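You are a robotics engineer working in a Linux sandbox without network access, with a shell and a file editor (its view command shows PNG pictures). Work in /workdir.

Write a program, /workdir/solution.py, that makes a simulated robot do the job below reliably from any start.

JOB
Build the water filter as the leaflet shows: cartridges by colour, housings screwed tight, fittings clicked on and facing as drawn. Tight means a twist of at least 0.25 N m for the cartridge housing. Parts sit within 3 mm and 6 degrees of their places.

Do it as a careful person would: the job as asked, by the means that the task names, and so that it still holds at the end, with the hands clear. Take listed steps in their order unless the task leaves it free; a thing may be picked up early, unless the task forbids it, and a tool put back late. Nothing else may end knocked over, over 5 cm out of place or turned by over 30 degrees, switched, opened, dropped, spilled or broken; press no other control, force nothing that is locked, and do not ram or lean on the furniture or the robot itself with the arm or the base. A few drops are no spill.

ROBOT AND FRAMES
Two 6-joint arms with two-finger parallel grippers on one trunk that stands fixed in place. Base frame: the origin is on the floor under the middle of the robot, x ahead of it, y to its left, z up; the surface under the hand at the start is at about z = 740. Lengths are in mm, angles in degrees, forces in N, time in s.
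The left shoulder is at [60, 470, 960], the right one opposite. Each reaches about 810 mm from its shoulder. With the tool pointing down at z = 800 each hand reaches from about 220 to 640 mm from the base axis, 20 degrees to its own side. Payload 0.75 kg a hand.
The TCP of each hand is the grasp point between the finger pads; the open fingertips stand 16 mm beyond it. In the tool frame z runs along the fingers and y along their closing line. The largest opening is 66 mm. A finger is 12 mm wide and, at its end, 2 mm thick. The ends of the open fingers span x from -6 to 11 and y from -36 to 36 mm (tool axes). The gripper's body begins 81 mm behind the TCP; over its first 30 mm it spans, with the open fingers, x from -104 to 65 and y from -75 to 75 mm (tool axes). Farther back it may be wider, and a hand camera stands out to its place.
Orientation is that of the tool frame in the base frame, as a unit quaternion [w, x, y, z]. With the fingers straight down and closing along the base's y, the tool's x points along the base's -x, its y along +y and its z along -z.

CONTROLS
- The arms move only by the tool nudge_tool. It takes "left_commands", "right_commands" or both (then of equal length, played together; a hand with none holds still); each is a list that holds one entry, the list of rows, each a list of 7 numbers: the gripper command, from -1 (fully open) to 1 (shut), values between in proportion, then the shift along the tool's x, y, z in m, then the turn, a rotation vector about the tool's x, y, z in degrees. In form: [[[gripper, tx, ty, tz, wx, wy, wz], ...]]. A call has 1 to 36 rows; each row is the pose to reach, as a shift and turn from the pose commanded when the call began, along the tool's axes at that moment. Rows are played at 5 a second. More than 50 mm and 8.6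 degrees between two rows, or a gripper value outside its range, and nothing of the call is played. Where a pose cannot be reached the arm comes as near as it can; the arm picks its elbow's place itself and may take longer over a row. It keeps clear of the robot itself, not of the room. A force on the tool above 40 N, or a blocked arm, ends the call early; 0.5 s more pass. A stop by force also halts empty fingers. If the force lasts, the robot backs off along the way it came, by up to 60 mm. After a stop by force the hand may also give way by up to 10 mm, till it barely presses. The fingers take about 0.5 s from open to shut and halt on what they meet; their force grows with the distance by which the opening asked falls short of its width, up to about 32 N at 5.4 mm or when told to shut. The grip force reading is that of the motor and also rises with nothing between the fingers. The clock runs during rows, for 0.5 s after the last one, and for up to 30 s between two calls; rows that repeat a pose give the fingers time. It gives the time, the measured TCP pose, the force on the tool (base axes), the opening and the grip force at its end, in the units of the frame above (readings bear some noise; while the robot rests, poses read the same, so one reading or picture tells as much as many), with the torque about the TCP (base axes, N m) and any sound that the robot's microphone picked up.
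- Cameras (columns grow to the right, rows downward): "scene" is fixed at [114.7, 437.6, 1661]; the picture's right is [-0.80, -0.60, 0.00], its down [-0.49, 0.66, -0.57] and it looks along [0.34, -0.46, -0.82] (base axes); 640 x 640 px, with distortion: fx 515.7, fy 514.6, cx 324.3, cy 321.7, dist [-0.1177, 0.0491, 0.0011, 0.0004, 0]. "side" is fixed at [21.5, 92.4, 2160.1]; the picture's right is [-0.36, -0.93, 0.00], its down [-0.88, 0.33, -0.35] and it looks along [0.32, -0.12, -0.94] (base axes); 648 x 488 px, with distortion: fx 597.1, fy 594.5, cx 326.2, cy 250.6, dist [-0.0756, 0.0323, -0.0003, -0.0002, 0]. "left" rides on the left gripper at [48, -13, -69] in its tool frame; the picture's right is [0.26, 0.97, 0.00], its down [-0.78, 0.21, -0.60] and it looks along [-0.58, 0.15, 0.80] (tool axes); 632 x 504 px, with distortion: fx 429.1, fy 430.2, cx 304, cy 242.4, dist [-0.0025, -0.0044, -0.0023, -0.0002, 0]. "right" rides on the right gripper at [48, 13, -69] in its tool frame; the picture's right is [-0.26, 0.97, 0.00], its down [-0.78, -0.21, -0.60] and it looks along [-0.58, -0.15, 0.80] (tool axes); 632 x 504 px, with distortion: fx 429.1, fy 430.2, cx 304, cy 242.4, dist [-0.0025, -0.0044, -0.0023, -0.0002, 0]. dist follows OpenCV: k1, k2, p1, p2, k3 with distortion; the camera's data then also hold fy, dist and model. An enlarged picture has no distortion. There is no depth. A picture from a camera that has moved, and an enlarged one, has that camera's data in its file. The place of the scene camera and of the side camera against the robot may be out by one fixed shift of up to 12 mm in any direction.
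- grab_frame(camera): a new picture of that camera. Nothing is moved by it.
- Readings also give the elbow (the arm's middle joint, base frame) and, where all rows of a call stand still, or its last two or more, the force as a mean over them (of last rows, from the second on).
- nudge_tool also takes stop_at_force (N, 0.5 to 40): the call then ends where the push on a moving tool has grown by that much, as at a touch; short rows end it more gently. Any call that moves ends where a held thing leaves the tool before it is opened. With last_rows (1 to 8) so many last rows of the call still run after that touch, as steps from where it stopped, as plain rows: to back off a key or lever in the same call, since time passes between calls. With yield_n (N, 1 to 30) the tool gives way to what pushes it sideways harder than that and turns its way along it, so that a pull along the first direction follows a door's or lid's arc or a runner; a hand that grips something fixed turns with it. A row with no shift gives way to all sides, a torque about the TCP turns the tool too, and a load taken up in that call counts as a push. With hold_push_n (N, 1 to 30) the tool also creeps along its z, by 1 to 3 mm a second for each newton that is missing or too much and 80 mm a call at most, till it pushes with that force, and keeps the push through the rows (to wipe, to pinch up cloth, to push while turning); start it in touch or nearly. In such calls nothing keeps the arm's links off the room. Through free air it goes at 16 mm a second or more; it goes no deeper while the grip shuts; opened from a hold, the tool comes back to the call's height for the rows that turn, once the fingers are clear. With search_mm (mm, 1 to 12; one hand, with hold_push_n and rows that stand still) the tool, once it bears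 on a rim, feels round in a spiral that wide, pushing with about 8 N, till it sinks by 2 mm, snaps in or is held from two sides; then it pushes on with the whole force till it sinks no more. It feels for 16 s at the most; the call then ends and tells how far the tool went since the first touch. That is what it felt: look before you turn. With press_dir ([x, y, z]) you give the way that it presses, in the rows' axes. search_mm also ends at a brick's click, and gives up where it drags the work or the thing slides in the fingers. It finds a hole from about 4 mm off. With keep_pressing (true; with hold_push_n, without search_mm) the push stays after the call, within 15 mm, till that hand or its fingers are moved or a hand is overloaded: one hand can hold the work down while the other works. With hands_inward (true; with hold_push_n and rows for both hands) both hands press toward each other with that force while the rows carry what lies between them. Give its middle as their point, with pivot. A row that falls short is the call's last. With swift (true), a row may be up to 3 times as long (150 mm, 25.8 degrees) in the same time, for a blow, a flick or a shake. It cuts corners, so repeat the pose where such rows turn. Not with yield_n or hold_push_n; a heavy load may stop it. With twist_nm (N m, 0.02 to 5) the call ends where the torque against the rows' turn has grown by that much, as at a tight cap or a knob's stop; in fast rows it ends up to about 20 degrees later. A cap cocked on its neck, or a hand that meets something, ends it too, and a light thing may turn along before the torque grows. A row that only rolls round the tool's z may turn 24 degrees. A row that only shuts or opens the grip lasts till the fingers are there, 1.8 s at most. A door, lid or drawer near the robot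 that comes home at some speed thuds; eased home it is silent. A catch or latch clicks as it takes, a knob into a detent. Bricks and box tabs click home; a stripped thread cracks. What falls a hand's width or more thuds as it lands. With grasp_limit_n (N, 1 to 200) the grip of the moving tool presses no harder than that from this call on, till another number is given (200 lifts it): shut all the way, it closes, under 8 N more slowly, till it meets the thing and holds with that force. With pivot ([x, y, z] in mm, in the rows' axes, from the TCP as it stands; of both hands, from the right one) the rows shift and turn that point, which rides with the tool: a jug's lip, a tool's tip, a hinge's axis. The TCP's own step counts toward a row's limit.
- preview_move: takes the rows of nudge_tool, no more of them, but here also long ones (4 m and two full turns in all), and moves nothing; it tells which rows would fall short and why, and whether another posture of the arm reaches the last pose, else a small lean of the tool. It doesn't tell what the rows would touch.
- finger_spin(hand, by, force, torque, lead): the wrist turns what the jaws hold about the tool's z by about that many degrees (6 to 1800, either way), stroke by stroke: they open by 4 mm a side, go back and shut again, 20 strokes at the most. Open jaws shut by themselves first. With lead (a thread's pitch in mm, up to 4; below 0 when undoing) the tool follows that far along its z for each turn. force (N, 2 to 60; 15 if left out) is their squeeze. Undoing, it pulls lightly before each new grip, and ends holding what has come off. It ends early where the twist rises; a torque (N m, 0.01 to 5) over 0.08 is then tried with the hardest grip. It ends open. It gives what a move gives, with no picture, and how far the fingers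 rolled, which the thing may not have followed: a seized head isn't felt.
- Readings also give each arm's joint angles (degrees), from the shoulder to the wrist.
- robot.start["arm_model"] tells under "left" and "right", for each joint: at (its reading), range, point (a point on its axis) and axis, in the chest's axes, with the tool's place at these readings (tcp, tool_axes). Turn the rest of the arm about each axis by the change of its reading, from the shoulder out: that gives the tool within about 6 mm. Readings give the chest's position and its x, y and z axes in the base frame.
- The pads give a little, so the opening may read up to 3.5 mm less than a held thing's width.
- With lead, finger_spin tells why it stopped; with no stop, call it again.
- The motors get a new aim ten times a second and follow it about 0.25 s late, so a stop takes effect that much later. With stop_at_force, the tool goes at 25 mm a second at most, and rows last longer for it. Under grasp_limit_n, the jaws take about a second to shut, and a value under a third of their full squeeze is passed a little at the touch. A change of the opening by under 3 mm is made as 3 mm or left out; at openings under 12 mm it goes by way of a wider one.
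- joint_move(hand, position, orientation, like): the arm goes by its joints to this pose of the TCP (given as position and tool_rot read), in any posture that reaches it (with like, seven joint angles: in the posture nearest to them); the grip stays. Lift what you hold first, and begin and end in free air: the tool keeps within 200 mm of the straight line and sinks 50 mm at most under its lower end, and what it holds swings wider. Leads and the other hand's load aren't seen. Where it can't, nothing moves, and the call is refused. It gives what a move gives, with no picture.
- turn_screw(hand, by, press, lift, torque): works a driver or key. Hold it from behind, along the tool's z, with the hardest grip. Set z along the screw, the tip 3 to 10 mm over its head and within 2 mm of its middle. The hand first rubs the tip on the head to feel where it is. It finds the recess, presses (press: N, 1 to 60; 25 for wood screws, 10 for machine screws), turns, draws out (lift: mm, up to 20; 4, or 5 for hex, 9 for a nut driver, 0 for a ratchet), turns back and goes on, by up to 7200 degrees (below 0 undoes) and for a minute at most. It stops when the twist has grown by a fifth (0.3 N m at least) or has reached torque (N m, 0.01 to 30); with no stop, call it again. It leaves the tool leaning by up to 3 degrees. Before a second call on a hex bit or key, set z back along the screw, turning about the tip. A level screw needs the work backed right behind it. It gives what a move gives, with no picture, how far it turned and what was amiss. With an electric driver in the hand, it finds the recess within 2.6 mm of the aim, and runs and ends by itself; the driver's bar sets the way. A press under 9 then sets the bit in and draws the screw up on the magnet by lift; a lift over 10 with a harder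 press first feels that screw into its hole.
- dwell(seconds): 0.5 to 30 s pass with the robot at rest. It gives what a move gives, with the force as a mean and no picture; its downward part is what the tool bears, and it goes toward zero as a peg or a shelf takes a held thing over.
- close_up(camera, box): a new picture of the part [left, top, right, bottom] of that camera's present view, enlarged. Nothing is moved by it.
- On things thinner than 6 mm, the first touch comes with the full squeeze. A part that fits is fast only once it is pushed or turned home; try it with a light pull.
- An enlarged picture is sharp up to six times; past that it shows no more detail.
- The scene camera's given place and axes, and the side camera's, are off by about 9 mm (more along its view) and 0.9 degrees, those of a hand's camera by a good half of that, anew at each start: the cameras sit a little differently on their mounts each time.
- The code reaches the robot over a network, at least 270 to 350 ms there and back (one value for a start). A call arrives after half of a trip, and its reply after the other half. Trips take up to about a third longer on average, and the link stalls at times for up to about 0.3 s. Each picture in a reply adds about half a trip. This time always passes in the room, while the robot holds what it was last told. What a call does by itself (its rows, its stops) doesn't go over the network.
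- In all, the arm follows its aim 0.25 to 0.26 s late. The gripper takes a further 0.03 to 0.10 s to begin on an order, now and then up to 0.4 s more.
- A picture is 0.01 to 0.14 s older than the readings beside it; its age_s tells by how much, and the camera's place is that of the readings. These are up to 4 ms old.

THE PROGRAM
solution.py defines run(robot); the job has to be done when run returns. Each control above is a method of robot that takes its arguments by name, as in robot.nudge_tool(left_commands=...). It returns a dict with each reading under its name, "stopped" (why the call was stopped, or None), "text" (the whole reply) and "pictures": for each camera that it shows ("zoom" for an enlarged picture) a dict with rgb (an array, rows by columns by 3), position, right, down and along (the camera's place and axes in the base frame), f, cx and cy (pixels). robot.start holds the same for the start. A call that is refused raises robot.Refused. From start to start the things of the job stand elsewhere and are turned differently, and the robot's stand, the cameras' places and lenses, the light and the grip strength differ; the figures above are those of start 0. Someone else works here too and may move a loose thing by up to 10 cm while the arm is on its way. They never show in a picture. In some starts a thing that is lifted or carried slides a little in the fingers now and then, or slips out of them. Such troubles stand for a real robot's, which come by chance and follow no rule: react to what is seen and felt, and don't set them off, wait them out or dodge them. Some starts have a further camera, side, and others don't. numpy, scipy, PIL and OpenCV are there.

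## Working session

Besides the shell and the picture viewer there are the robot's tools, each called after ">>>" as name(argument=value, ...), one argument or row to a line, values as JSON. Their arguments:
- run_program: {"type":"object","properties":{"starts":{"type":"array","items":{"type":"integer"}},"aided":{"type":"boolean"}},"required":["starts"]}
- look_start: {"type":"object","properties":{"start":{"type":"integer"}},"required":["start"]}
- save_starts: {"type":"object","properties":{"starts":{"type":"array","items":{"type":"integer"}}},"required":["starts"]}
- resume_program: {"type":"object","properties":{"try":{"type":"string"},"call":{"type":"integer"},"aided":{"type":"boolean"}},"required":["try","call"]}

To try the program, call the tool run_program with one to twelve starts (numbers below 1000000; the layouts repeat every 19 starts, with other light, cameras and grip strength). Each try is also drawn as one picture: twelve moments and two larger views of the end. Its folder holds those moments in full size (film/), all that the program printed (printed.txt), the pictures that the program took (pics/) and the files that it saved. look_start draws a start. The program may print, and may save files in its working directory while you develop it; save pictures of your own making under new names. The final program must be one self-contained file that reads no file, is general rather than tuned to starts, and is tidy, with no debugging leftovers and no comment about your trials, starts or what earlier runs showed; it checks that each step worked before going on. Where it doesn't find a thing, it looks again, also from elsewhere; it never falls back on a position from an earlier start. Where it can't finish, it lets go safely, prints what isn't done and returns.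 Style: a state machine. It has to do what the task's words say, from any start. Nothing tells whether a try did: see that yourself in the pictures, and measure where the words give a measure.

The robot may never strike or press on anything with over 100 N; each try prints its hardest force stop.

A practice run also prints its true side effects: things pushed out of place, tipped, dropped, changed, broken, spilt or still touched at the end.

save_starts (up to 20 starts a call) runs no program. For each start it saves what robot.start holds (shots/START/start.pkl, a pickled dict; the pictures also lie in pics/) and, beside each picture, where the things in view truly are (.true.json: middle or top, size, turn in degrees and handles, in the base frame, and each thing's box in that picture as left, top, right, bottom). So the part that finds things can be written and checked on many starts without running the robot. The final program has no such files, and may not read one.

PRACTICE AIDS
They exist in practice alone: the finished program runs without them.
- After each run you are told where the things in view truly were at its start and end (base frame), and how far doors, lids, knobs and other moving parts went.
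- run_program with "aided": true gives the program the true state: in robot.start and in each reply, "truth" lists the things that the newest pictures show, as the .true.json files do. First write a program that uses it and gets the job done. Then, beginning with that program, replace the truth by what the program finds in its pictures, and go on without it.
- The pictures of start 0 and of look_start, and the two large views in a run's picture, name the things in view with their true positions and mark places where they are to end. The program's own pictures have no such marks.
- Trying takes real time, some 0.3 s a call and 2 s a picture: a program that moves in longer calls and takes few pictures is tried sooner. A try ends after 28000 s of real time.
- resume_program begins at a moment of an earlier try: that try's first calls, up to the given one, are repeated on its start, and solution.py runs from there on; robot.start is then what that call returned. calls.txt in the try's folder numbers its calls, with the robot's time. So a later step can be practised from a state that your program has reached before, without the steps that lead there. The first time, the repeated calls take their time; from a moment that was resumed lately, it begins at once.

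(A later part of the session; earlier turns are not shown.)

```bash
cd /workdir; md5sum solution.py dev/final_064.py; wc -l solution.py; ls src dev | head -150
```

```text
9943a7fcc9618b9cbbe2ff6b7534efdd  solution.py
9943a7fcc9618b9cbbe2ff6b7534efdd  dev/final_064.py
2690 solution.py
dev:
audit.py
build.sh
cal1.py
cal32.pkl
cal33.pkl
cal34.pkl
cal35.pkl
cal36.pkl
cal37.pkl
cal38.pkl
cal43.pkl
cal46.pkl
cal47.pkl
cfg.json
col.py
core.py
data.py
dry.py
e1.py
e2.py
e3.py
e4.py
e5.py
e6.py
e60.py
e61.py
e62.py
e63.py
e64.py
e65.py
e7.py
e8.py
errfit.py
errs.py
ev.sh
fa.py
fb.pkl
final_055.py
final_064.py
fitbase.py
fitfaucet.py
fitparts.py
fr.py
fr2.py
h.py
kin0.py
last_solution.py
layouts.pkl
lg.sh
lk.py
mkobs.py
mont.py
mos19.pkl
mos21.pkl
mos22.pkl
mos23.pkl
mos24.pkl
mos25.pkl
mos26.pkl
mos27.pkl
mos28.pkl
mos29.pkl
mos30.pkl
mos31.pkl
obs.pkl
ortho.py
p1.py
par.sh
parts.pkl
sm.sh
src_ctx14_before
src_ctx15_before
src_ctx16_before
src_ctx17_a
src_ctx17_b
sub.py
surv.py
synth.py
t.py
t10.py
t11.py
t12.py
t13.py
t14.py
t15.py
t16.py
t17.py
t18.py
t19.py
t2.py
t20.py
t21.py
t22.py
t23.py
t24.py
t25.py
t26.py
t27.py
t28.py
t29.py
t3.py
t30.py
t31.py
t32.py
t33.py
t34.py
t35.py
t4.py
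t40.py
t41.py
t42.py
t43.py
t44.py
t45.py
t46.py
t47.py
t48.py
t5.py
t50.py
t51.py
t52.py
t6.py
t60.py
t61.py
t62.py
t63.py
t64.py
t65.py
t66.py
t67.py
t68.py
t69.py
t7.py
t70.py
t71.py
t72.py
t73.py
t74.py
t75.py
t76.py
t77.py
t78.py
t79.py
t8.py
t80.py
t81.py
t82.py
t83.py
t84.py
```

```bash
cd /workdir; ls -la src; grep -n "def \|^class " solution.py | sed -n 1,400p | awk -F: '{printf "%s:%s  ", $1, $2} END {print ""}' | sed 's/    def //g' | cut -c1-9000
```

```text
total 160
drwxr-xr-x  2 agent agent  4096 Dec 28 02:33 .
drwxr-xr-x 11 agent agent  4096 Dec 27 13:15 ..
-rw-r--r--  1 agent agent  6328 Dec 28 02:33 a_geometry.py
-rw-r--r--  1 agent agent 12079 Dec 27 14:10 b_shapes.py
-rw-r--r--  1 agent agent  7846 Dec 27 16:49 c_parts.py
-rw-r--r--  1 agent agent  9199 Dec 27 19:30 d_vision.py
-rw-r--r--  1 agent agent  9637 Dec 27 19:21 e_search.py
-rw-r--r--  1 agent agent 10751 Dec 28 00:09 f_arm.py
-rw-r--r--  1 agent agent  5516 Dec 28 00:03 g_calibration.py
-rw-r--r--  1 agent agent 13295 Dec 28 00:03 h_world.py
-rw-r--r--  1 agent agent 12358 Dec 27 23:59 i_planner.py
-rw-r--r--  1 agent agent 27023 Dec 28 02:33 j_skills.py
-rw-r--r--  1 agent agent 20323 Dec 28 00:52 k_job.py
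32:def norm(v)  36:def unit(v)  41:def dot(a, b)  45:def angle(a, b)  49:def wrap(degrees)  53:def rot(vector)  58:def rot_vector(R)  62:def about(axis, degrees)  74:def round_z(*headings)  79:def round_y(*slopes)  83:def pose(p=(0, 0, 0), R=np.eye(3))  89:def inverse(T)  94:def apply(T, points)  101:def shifted(T, shift)  105:def moved(T, step, centre)  111:def difference(A, B, point=(0, 0, 0))  117:def align(a, b)  125:def levelled(T, height)  130:def heading(v)  145:def chain(hand, q)  159:def forward(hand, q)  163:def jacobian(hand, q)  170:def joints_for(hand, T)  184:def joint_margin(q)  217:def tint(rgb)  222:def likeness(tints, colour)  234:class Cylinder  237:__init__(self, frame, radius, low, high, bore=0.0)  242:distance(self, points)  248:crossing(self, points, eye, grow)  264:surface(self, spacing, depth=0.0)  274:class Hull  277:__init__(self, corners)  283:box(cls, xs, ys, zs)  286:distance(self, points)  289:crossing(self, points, eye, grow)  296:surface(self, spacing)  308:class Shape  311:__init__(self, spacing=3.0, solids=())  315:_count(self, length, least)  318:mark(self, points, colour)  323:rim(self, points, along, faces, outward, colour, crease, convex=True)  328:limb(self, a, b, radii, colour, facing=np.zeros(3))  339:lathe(self, profile, colour, frame=np.eye(4), creases=(), bore=0.0)  359:tube(self, path, radius, colour)  367:patch(self, corners, colour)  378:block(self, xs, ys, zs, colour)  388:finish(self)  397:bottom(self, T)  400:lowered(self, T, floor)  404:distance(self, points)  407:crossing(self, points, eye, grow)  410:hides(self, points, eye, grow)  413:edges(self, eye)  442:def pin(radius, low, high, bevel=0.8)  446:def base_shape()  466:def cartridge_shape(colour)  473:def housing_shape()  480:def gauge_shape()  488:def elbow_shape()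  496:def faucet_shape()  504:def leaflet_shape()  511:def rack_shape()  551:def resting(kind, tilt=0.0, roll=0.0, height=0.0)  580:def fingers_shape(width)  585:def hand_shape(hand, width)  597:def wood_tint(rgb, guess=None)  611:class View  614:__init__(self, picture, wood=None)  626:eye(self)  629:pixels(self, points)  639:scale(self, point)  643:inside(self, pixels, border=4)  646:hidden(self, points, others, grow=1.0)  659:sample(self, pixels)  664:tints(self, rgb)  670:likeness(self, rgb, colour)  676:shows(self, shape, T, others)  685:class Outline  688:__init__(self, view, shape, T, others=())  704:__len__(self)  707:measure(self, reach, depth)  724:gradient(self, centre)  733:class Fit  736:__init__(self, T, quality=0.0, seen=0.0, information=np.zeros((6, 6)))  740:def fit_pose(views, shape, T, stiffness, others=(), reach=4.0, anchor=None, rounds=8, pivot=None)  774:def best(fits)  778:class Evidence  781:__init__(self, view, zoom)  794:scores(self, shape, T, shifts, others=())  811:def grid(reach, spacing)  816:def turned(T, degrees, point=(0, 0, 0))  821:def search(views, shape, T, reach, turns=(0,), others=(), count=3)  841:def cells(points, split=1)  847:class Overhead  850:__init__(self, views)  863:blank(view, mask, shape, T)  873:sign_of(tints, colour)  878:explain(self, shape, T)  884:level(self, colour, height)  900:table(self, on_it)  910:candidates(self, kind, rest, count, free=True, floor=TABLE)  934:def probes(kind, rest)  965:class Mishap(Exception)  969:def slack(hand, q)  980:def stride(hand, a, b, pace)  987:class Arm  990:__init__(self, rig, hand)  999:read(self, reply)  1012:stand(self, errors)  1015:tool_at(self, q, errors=None)  1019:lens(self, errors=None)  1023:camera_at(self, q)  1026:joints(self, T)  1030:nearest(self, T, q)  1039:tool(self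)  1043:screens(self)  1049:look(self)  1056:send(self, aims, **options)  1068:follow(self, path, pace=35.0, push=None, free=True, **options)  1076:    head_for(q)  1099:line(self, T, step=8.0)  1107:glide(self, T, step=8.0, **options)  1110:settle(self, T, point=TIP, within=(0.9, 1.5), way=-Z, tries=4)  1128:relax(self)  1134:seek(self)  1144:jaws(self, width, limit=200.0, rows=3)  1149:class Rig  1152:__init__(self, robot)  1157:call(self, control, **arguments)  1168:overlook(self, point, radius)  1182:def viewpoints(arm, target, distances, tilts)  1193:def solve_errors(arms, sights, base)  1202:placed(x)  1205:residuals(x)  1221:def sight_base(view, base, reach)  1234:def spot_base(views)  1239:glimpse(view, T, reach)  1242:weight(fit)  1253:def calibrate(arms, views, base)  1276:def calibrate_scene(rig, base, others)  1301:def judge(views, kind, T, others, reach=0.0, turns=(0,))  1322:def credit(kind, fit)  1328:def tipped(views, kind, T, others, tilt, floor, rolls=())  1336:def rocked(views, kind, fit, others)  1344:def resting_near(views, kind, point, others)  1349:def colouring(views, shape, T, others)  1355:def facing(views, shape, place, others)  1372:class Thing  1375:__init__(self, kind)  1381:centre(self)  1385:class World  1388:__init__(self)  1394:surveyed(self)  1397:of(self, kind)  1400:known(self, *but)  1403:loose(self, *but)  1406:missing(self)  1409:others(self, *but)  1412:move_base(self, T)  1418:overlaps(self, shape, T)  1423:covers(self, thing)  1430:locate_base(self, views)  1438:locate_stand(self, views)  1446:review(self, views)  1455:find(self, views, anywhere=False, least=0.48)  1474:sightings(self, overhead, kind, count, anywhere)  1504:class Terrain  1507:__init__(self, world, *but, more=())  1529:gap(self, points, margin)  1563:def hand_cloud(hand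, opening)  1573:def grasps(kind)  1591:def clearance_cost(hand, tools, opening, terrain)  1605:def forearm_gap(hand, q, terrain)  1611:def posture_cost(arm, tools)  1623:def snag_cost(tools, snags)  1629:def tool_cost(arm, tools, opening, lift, terrain)  1642:class Places  1645:__init__(self, poses, travel=0.0, host=None, cost=0.0)  1648:costs(self, arm, holds, openings, terrain)  1661:def equivalents(kind, T, step=10)  1671:def stopovers(world, thing, terrain, away_from=None)  1701:class Transfer  1704:__init__(self, arm, hold, width, opening, source, places, poses, cost)  1709:def refuge(arm, world, thing, hold, width, opening)  1721:def pick_cost(arms, thing, terrain)  1730:def plan(arms, world, thing, goal, terrain, ahead=None, away_from=None)  1735:step(places)  1778:def ascent(hand, q, level)  1788:def rarity(slide)  1793:def tips_at(point)  1799:class Worker  1802:__init__(self, robot)  1811:use(self, arm)  1816:travel(self, goal)  1835:look_from(self, postures)  1844:look_round(self, point, count)  1863:view_load(self)  1872:observe(self, thing, expected)  1891:observe_on_pin(self, thing, host, local)  1901:regard_load(self, view)  1933:regard_host(self, view, host)  1953:inspect(self, views, thing, wanted, released)  1968:line_up(self, host, local)  1977:load_pose(self)  1981:over_table(self)  1986:height_over(self, target)  1989:bring(self, target, shift, within=(1.5, 2))  1992:lower(self, target, height, force=0.0)  1995:grip(self, thing, transfer)  2017:lift(self)  2028:let_go(self, opening)  2035:back_off(self)  2047:carry(self, transfer)  2062:set_down(self, target)  2073:sink(self, target)  2081:insert(self, host, local, travel, entry)  2106:push_home(self, target, forces)  2113:poise_seal(self, local)  2122:hover(self, thing, tools, opening, cost)  2140:draw_base(self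)  2153:draw_near(self, thing, out)  2164:centre_seal(self, seal, local)  2175:press_seal(self, seal, local, force)  2186:press_top(self, thing, local)  2197:best_stroke(self, housing)  2215:screw(self, housing)  2241:centred(self, place)  2247:turn(self, tools, pace, twists)  2262:class Seat  2266:__init__(self, step, kind, place, height, travel, above=0.0, entry=None)  2272:pose(self, base)  2275:goal(self, base)  2279:def leaflet(base)  2298:class Job  2301:__init__(self, robot)  2309:run(self)  2320:report(self)  2329:survey(self)  2354:make_room(self)  2359:search(self)  2392:locate(self)  2400:waiting(self)  2403:choose(self)  2439:off_seat(self, thing)  2442:reach_to(self, thing)  2446:pressable(self, thing)  2450:begin(self, options)  2454:moves(self, things)  2459:mounted(self, count)  2463:turns(self, thing)  2466:hindrance(self, thing, more, instead)  2476:put_aside(self, thing, away_from=None)  2483:rescues(self)  2493:uncoverings(self)  2498:clearings(self, things)  2512:clicked(self)  2515:on_its_pin(self, T, turn=30)  2521:fetch(self)  2527:pick(self)  2538:carry(self)  2543:set_down(self)  2558:mount(self)  2571:push(self)  2584:release(self)  2596:tighten(self)  2604:press(self)  2615:check(self)  2643:accept(self)  2652:confirm(self)  2663:recover(self)  2685:finish(self)  2689:def run(robot)  
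```

```bash
cd /workdir; cat $(ls src/*.py | tail -1)
```

```text
# ---------------------------------------------------------------- the job

class Seat:
    """Where a kind of thing belongs on the base. It is let go so far above that; from there, it is clear
    of its host at travel and fits it closely below entry."""

    def __init__(self, step, kind, place, height, travel, above=0.0, entry=None):
        self.step, self.kind, self.travel, self.above = step, kind, travel, above
        self.entry = travel if entry is None else entry
        self.local = pose([*place, height])
        self.thing, self.turn = None, 0.0

    def pose(self, base):
        return base @ self.local

    def goal(self, base):
        return Places([equivalents(self.kind, shifted(self.pose(base), Z * self.above))], self.travel)


def leaflet(base):
    """The seats in the order of the leaflet's steps; within a step, the farthest first."""
    stations = [(x, 0) for x in STATIONS.values()]
    seats = [*(Seat(2, "seal", place, DECK, 0, 19) for place in stations),
             *(Seat(3, name, (x, 0), DECK + 14.6, 16.2) for name, x in STATIONS.items()),
             *(Seat(4, "plug", place, DECK + 89.6, 9.8) for place in stations),
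             *(Seat(5, "housing", place, DECK + 4.5, 101, 4, 6.1) for place in stations),
             Seat(6, "strainer", INLET, DECK + 1.5, 13.3),
             Seat(7, "gauge", GAUGE_PIN, DECK, 15.8), Seat(7, "elbow", INLET, DECK, 23.4),
             Seat(8, "collar", CAP_PIN, DECK, 23.8), Seat(8, "collar", TAP_PIN, DECK, 23.8),
             Seat(9, "cap", CAP_PIN, DECK + 9, 14.8), Seat(9, "faucet", TAP_PIN, DECK + 9, 14.8)]
    return sorted(seats, key=lambda seat: (seat.step, -norm(seat.pose(base)[:3, 3] - list(SHOULDER.values())).min()))


TALL = {*STATIONS, "plug", "housing", "gauge", "faucet"}
LOOKOUTS = ((330, 130), (330, 430), (580, 500), (620, 200))
PATIENCE = 10


class Job:
    """The state machine: each state is a method that returns the next one."""

    def __init__(self, robot):
        self.worker = Worker(robot)
        self.world = self.worker.world
        self.seats = []
        self.seat = self.goal = self.thing = self.transfer = self.target = None
        self.last_place, self.sought = None, set()
        self.mishaps = self.searches = self.presses = self.moves_made = 0

    def run(self):
        state = self.survey
        while state:
            try:
                state = state()
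            except (Mishap, ValueError, LookupError) as mishap:
                print(f"Setback: {mishap}.")
                self.mishaps += 1
                state = self.recover if self.mishaps < PATIENCE + 3 else None
        self.report()

    def report(self):
        undone = [f"step {seat.step}: {seat.kind}" for seat in self.seats if not seat.thing or abs(seat.turn) > 6]
        if not self.seats:
            print("Not done: the base was not found, so nothing is built.")
        else:
            print("Not done: " + ", ".join(undone) + "." if undone else "The water filter is built.")

    # Finding things

    def survey(self):
        """Finds the base, learns the errors of the arms from it, and finds all other things."""
        worker, world = self.worker, self.world
        for arm in worker.arms:
            arm.follow([PARK])
        views = []
        for arm in worker.arms:
            worker.use(arm)
            views += worker.look_from(SURVEY)
        world.base.pose = spot_base(views)
        if world.base.pose is None:
            raise Mishap("the base is not seen")
        for arm in worker.arms[::-1]:
            worker.use(arm)
            place = world.base.pose[:3, 3]
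            views += worker.look_round(place + unit(SHOULDER[arm.hand] - place) * [50, 50, 0] + Z * DECK, 8)
        base, _ = calibrate(worker.rig.arms, views, world.base.pose)
        world.move_base(base)
        world.find(views)
        worker.travel(PARK)
        worker.scene_known = calibrate_scene(worker.rig, world.base.pose, world.others(world.base))
        self.seats = leaflet(world.base.pose)
        here, nearer = ([(world.base.shape, shifted(world.base.pose, -X * shift))] for shift in (0, 30))
        return self.make_room if any(self.hindrance(thing, here, nearer) > 4 for thing in world.loose()) else self.choose

    def make_room(self):
        """Draws the bare base a little nearer, to get at a thing that lies close behind it."""
        self.worker.draw_base()
        return self.locate

    def search(self):
        """Looks for what is missing round the place of the last work; the next time, over the whole table."""
        worker, world = self.worker, self.world
        views = worker.look_round(self.last_place, 4) if self.last_place is not None else []
        self.searches += 1 if views else 2
        if self.searches > 1:
            for arm in sorted(worker.arms, key=lambda arm: arm is not worker.arm):
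                worker.use(arm)
                for x, y in LOOKOUTS:
                    views += worker.look_round(np.array([x, y * np.sign(SHOULDER[arm.hand][1]), TABLE]), 3)
                views += worker.look_from(SURVEY if self.searches > 2 else [])
        world.review(views)
        for thing in world.missing() & set(world.of(self.seat.kind)):
            place = self.seat.pose(world.base.pose)
            if thing.kind in FACING:
                fit = facing(views, thing.shape, place, world.others())
            else:
                fit, _ = worker.inspect(views, thing, place, place)
            if fit.quality > 0.65 and fit.seen > (1 if thing.kind in FACING else 0.2):
                self.thing, thing.pose, thing.travel = thing, fit.pose, self.seat.travel
                return self.check
            if thing.kind == "plug":
                fit = resting_near(views, "plug", place[:3, 3] + Z * self.seat.travel, world.others())
                thing.pose = fit.pose if fit.quality > 0.7 and not world.overlaps(thing.shape, fit.pose) else None
        world.find(views, False, 0.72)
        world.find(views, True, 0.48 if self.searches > 1 else 0.62)
        self.sought &= world.missing()
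        if self.searches > 1:
            self.sought = world.missing()
            if any(thing.kind == self.seat.kind for thing in self.sought):
                raise Mishap(f"the {self.seat.kind} is not found")
        return self.choose

    def locate(self):
        """Looks at the base again after something that may have pushed it."""
        self.world.locate_base(self.worker.look_round(self.world.base.centre, 2))
        return self.choose

    # Choosing the next move

    @property
    def waiting(self):
        return [seat for seat in self.seats if not seat.thing]

    def choose(self):
        """Takes the next seat of the leaflet and plans the next move for it."""
        world, self.worker.rig.clicked = self.world, False
        self.moves_made += 1
        if not self.waiting or self.mishaps >= PATIENCE or self.moves_made > 4 * PATIENCE:
            return self.finish
        self.seat = self.waiting[0]
        self.goal = self.seat.goal(world.base.pose)
        for thing in world.of("housing"):
            if thing.seat is self.seat:
                self.thing = thing
                return self.tighten
        things = [thing for thing in world.of(self.seat.kind) if not thing.seat]
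        if self.sought & set(things) and (options := self.uncoverings()):
            self.sought, self.searches = set(), 0
            return self.begin(options)
        if world.missing() - (self.sought - set(things)):
            return self.search
        begun = [thing for thing in things if self.off_seat(thing) < 35]
        if begun and self.pressable(begun[0]):
            self.thing = begun[0]
            return self.press
        things = begun or things
        bare = [thing for thing in things if not world.covers(thing)]
        options = self.rescues() or self.moves(bare) or self.clearings(things) or self.moves(things)
        if not options and begun and self.seat.kind == "seal":
            self.thing, self.presses = begun[0], 1
            return self.press
        if not options and norm(self.reach_to(things[0])) > 680:
            self.thing = things[0]
            return self.fetch
        if not options:
            things[0].pose = None
            raise Mishap(f"there is no way to move the {self.seat.kind}")
        return self.begin(options)

    def off_seat(self, thing):
        return norm(thing.pose[:2, 3] - self.seat.pose(self.world.base.pose)[:2, 3])

    def reach_to(self, thing):
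        """The level way to a thing from the nearer shoulder."""
        return min(((thing.centre - shoulder) * [1, 1, 0] for shoulder in SHOULDER.values()), key=norm)

    def pressable(self, thing):
        """Whether this is a seal that has caught on its boss, and may yet be pressed down round it."""
        return thing.kind == "seal" and thing.pose is not None and self.off_seat(thing) < 11.5 and self.presses < 5

    def begin(self, options):
        self.thing, self.transfer = min(options, key=lambda option: option[1].cost)
        return self.pick

    def moves(self, things):
        arms, world = self.worker.arms, self.world
        plans = [(thing, plan(arms, world, thing, self.goal, Terrain(world, thing))) for thing in things]
        return [(thing, transfer) for thing, transfer in plans if transfer]

    def mounted(self, count):
        """The shapes and poses of the next so many parts in their seats."""
        return [(SHAPES[seat.kind], seat.pose(self.world.base.pose)) for seat in self.waiting[:count]]

    def turns(self, thing):
        return [turn for turn, seat in enumerate(self.waiting) if seat.kind == thing.kind]

    def hindrance(self, thing, more, instead):
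        """How much harder a thing behind the base is to grip beside some shapes than beside others."""
        world, costs = self.world, []
        if thing.centre[0] < world.base.pose[0, 3]:
            return 0.0
        for shapes in (more, instead):
            terrain = Terrain(world, world.base, *world.loose(), more=shapes)
            costs.append(min(pick_cost(self.worker.arms, thing, terrain).min(), 99))
        return costs[0] - costs[1]

    def put_aside(self, thing, away_from=None):
        """The move, if any, that brings a thing to where it can wait for its turn."""
        world, turn = self.world, self.turns(thing)[0]
        goal, ahead = self.waiting[turn].goal(world.base.pose), Terrain(world, thing, more=self.mounted(turn))
        transfer = plan(self.worker.arms, world, thing, goal, Terrain(world, thing), ahead, away_from)
        return [(thing, transfer)] if transfer else []

    def rescues(self):
        """The move of a thing that the parts before it would shut off."""
        world = self.world
        base = [(world.base.shape, world.base.pose)]
        for thing in world.loose() if self.seat.kind in TALL else []:
            if self.hindrance(thing, base + self.mounted(self.turns(thing)[-1]), base) > 1.5:
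                if options := self.put_aside((world.covers(thing) or [thing])[0]):
                    return options
        return []

    def uncoverings(self):
        """The move of the lying faucet, under which a thing that is not found may be."""
        faucet = self.world.of("faucet")[0]
        return self.put_aside(faucet, faucet.centre) if faucet in self.world.loose() and faucet.pose[2, 2] < 0.9 else []

    def clearings(self, things):
        """The move of a loose thing that is in the way of those wanted."""
        world = self.world
        for thing in things:
            near = sorted(world.loose(thing), key=lambda other: norm(other.centre - thing.centre))[:3]
            for other in world.covers(thing) or near:
                if plan(self.worker.arms, world, thing, self.goal, Terrain(world, thing, other)):
                    if options := self.put_aside(other, thing.centre):
                        return options
        return []

    # Moving a thing

    @property
    def clicked(self):
        return self.worker.rig.clicked and self.seat and self.thing.kind == self.seat.kind in CLICKING

    def on_its_pin(self, T, turn=30):
        """Whether a fitting at this pose only needs the push, after a turn of so much at the most."""
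        miss = difference(self.seat.pose(self.world.base.pose), T)
        near = norm(miss[:3]) < 7 and norm(miss[3:5]) < 20 and abs(miss[5]) < turn
        return near and self.thing.kind == self.seat.kind in FACING

    def fetch(self):
        """Brings a thing into reach that has got too far out to be gripped."""
        self.last_place = self.thing.centre
        self.worker.draw_near(self.thing, unit(self.reach_to(self.thing)))
        return self.search

    def pick(self):
        worker = self.worker
        self.last_place, self.target = self.thing.centre, None
        if not worker.grip(self.thing, self.transfer):
            return self.choose
        if self.transfer.places is self.goal and self.on_its_pin(worker.load_pose) and self.presses < 3:
            return self.push
        if worker.lift() > 9 and worker.over_table and self.mishaps < 3:
            raise Mishap(f"the {self.thing.kind} has slid in the fingers")
        return self.carry

    def carry(self):
        self.target = self.worker.carry(self.transfer)
        self.last_place = self.target[:3, 3]
        return self.mount if self.transfer.places is self.goal else self.set_down

    def set_down(self):
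        worker, places = self.worker, self.transfer.places
        if places.host:
            worker.insert(places.host, inverse(places.host.pose) @ self.target, places.travel, places.travel)
            worker.arm.relax()
        else:
            worker.set_down(self.target)
        worker.let_go(self.transfer.opening)
        self.thing.travel = places.travel
        if places.host:
            worker.observe_on_pin(self.thing, places.host, ON_STAND)
        else:
            worker.observe(self.thing, self.thing.shape.lowered(self.target, TABLE))
        return self.choose

    def mount(self):
        """Puts a part in its place. A fitting that has to face one way is not pushed home yet."""
        worker, seat, base = self.worker, self.seat, self.world.base
        local = inverse(base.pose) @ self.target
        self.presses = 0
        if seat.kind == "seal":
            worker.poise_seal(local)
            return self.release
        target = worker.insert(base, local, seat.travel, seat.entry)
        if seat.kind not in FACING:
            worker.push_home(target, PUSHES.get(seat.kind, ()))
        return self.release

    def push(self):
        """Turns a fitting on its pin till it faces as drawn, and pushes it home."""
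        worker, seat, base = self.worker, self.seat, self.world.base
        self.presses += 1
        self.target = seat.pose(base.pose)
        for _ in range(4):
            target = worker.line_up(base, seat.local)
            if norm(difference(target, worker.load_pose)[3:]) < 1.2:
                break
            worker.lower(target, worker.height_over(target))
        worker.push_home(target, PUSHES[seat.kind])
        return self.release

    def release(self):
        """Lets go of a part in its place; over a cartridge so widely that the fingers can't catch on that."""
        if self.seat.kind != "seal":
            self.worker.arm.relax()
        self.worker.let_go(50 if self.seat.kind == "plug" else self.transfer.opening)
        if self.clicked:
            return self.accept
        if self.seat.kind != "housing":
            return self.check
        self.thing.seat, self.thing.pose = self.seat, self.seat.pose(self.world.base.pose)
        return self.tighten

    def tighten(self):
        twist = self.worker.screw(self.thing)
        if not twist:
            self.thing.seat, self.thing.pose, self.thing.travel = None, None, self.seat.travel
            raise Mishap("the housing does not get tight")
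        print(f"A housing is tight with {twist:.2f} N m.")
        return self.accept

    def press(self):
        """Presses a part home that has been let go in its place."""
        self.presses += 1
        if self.thing.kind != "seal":
            self.worker.press_top(self.thing, self.seat.local)
        elif self.off_seat(self.thing) > 1.7 and (self.presses % 2 or self.off_seat(self.thing) > 3.5):
            self.worker.centre_seal(self.thing, self.seat.local)
        else:
            self.worker.press_seal(self.thing, self.seat.local, 7 + 3 * self.presses)
        return self.accept if self.clicked else self.check

    def check(self):
        """Looks whether the part sits in its place; in doubt, from other sides too."""
        worker, world, thing, seat = self.worker, self.world, self.thing, self.seat
        thing.travel = seat.travel
        if thing.kind in FACING:
            worker.observe_on_pin(thing, world.base, seat.local)
            if self.on_its_pin(thing.pose, 2.5) and thing.kind != "faucet" and self.presses < 3:
                return self.press
            if self.presses or not self.on_its_pin(thing.pose):
                raise Mishap(f"the {thing.kind} has not clicked on")
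            return self.choose
        released, thing.pose = thing.pose, seat.pose(world.base.pose)
        view = worker.arm.look()
        fit, sits = worker.inspect([view], thing, seat.pose(worker.regard_host(view, world.base)), released)
        if not sits and (fit.quality < 0.85 or thing.kind != "seal"):
            views = worker.look_round(thing.centre, 3)
            world.locate_base(views)
            fit, sits = worker.inspect(views, thing, seat.pose(world.base.pose), released)
        if sits and thing.kind == "housing":
            thing.seat = seat
            return self.tighten
        if sits and thing.kind not in CLICKING:
            return self.accept
        thing.pose = fit.pose if fit.quality > 0.45 else None
        if sits and self.presses < 4 or self.pressable(thing):
            return self.press
        raise Mishap(f"the {thing.kind} does not sit right")

    def accept(self):
        self.thing.seat, self.seat.thing = self.seat, self.thing
        self.thing.pose = self.seat.pose(self.world.base.pose)
        self.mishaps = self.searches = self.presses = self.moves_made = 0
        self.world.snags.clear()
        if self.seat.kind in FACING:
            return self.confirm
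        return self.locate if self.seat.kind in ("cap", "housing") else self.choose

    def confirm(self):
        """Measures how a fitting faces that has clicked on; it can't be turned any more."""
        world, thing, seat = self.world, self.thing, self.seat
        views = self.worker.look_round(thing.centre, 4)
        world.locate_base(views)
        seat.turn = difference(thing.pose, facing(views, thing.shape, thing.pose, world.others(thing)).pose)[5]
        print(f"The {thing.kind} has clicked on, {abs(seat.turn):.1f} degrees off its line.")
        return self.choose

    # Ending a move that went wrong, and the job

    def recover(self):
        """Frees the hand; a load that it still has is put down on the table, if it can be, where it is."""
        worker, transfer = self.worker, self.transfer
        self.world.snags.append(worker.arm.tool)
        worker.arm.relax()
        if worker.load and worker.arm.width < 0.6 * transfer.width:
            self.last_place, worker.load = np.r_[worker.load_pose[:2, 3], TABLE], None
        if worker.load and self.clicked:
            return self.release
        if worker.load and self.mishaps <= PATIENCE and not worker.over_table:
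            if self.target is not None:
                rise = transfer.places.travel + 25 - worker.height_over(self.target)
                worker.arm.glide(shifted(worker.arm.tool, Z * np.clip(rise, 0, 125)))
            self.target = None
            if option := refuge(worker.arm, self.world, worker.load, worker.hold, transfer.width, transfer.opening):
                self.transfer = option
                return self.carry
        worker.back_off()
        if self.clicked and not self.seat.thing:
            return self.accept
        return self.locate if self.seats else self.survey if self.mishaps < 3 else self.finish

    def finish(self):
        self.worker.travel(PARK)


def run(robot):
    Job(robot).run()
```

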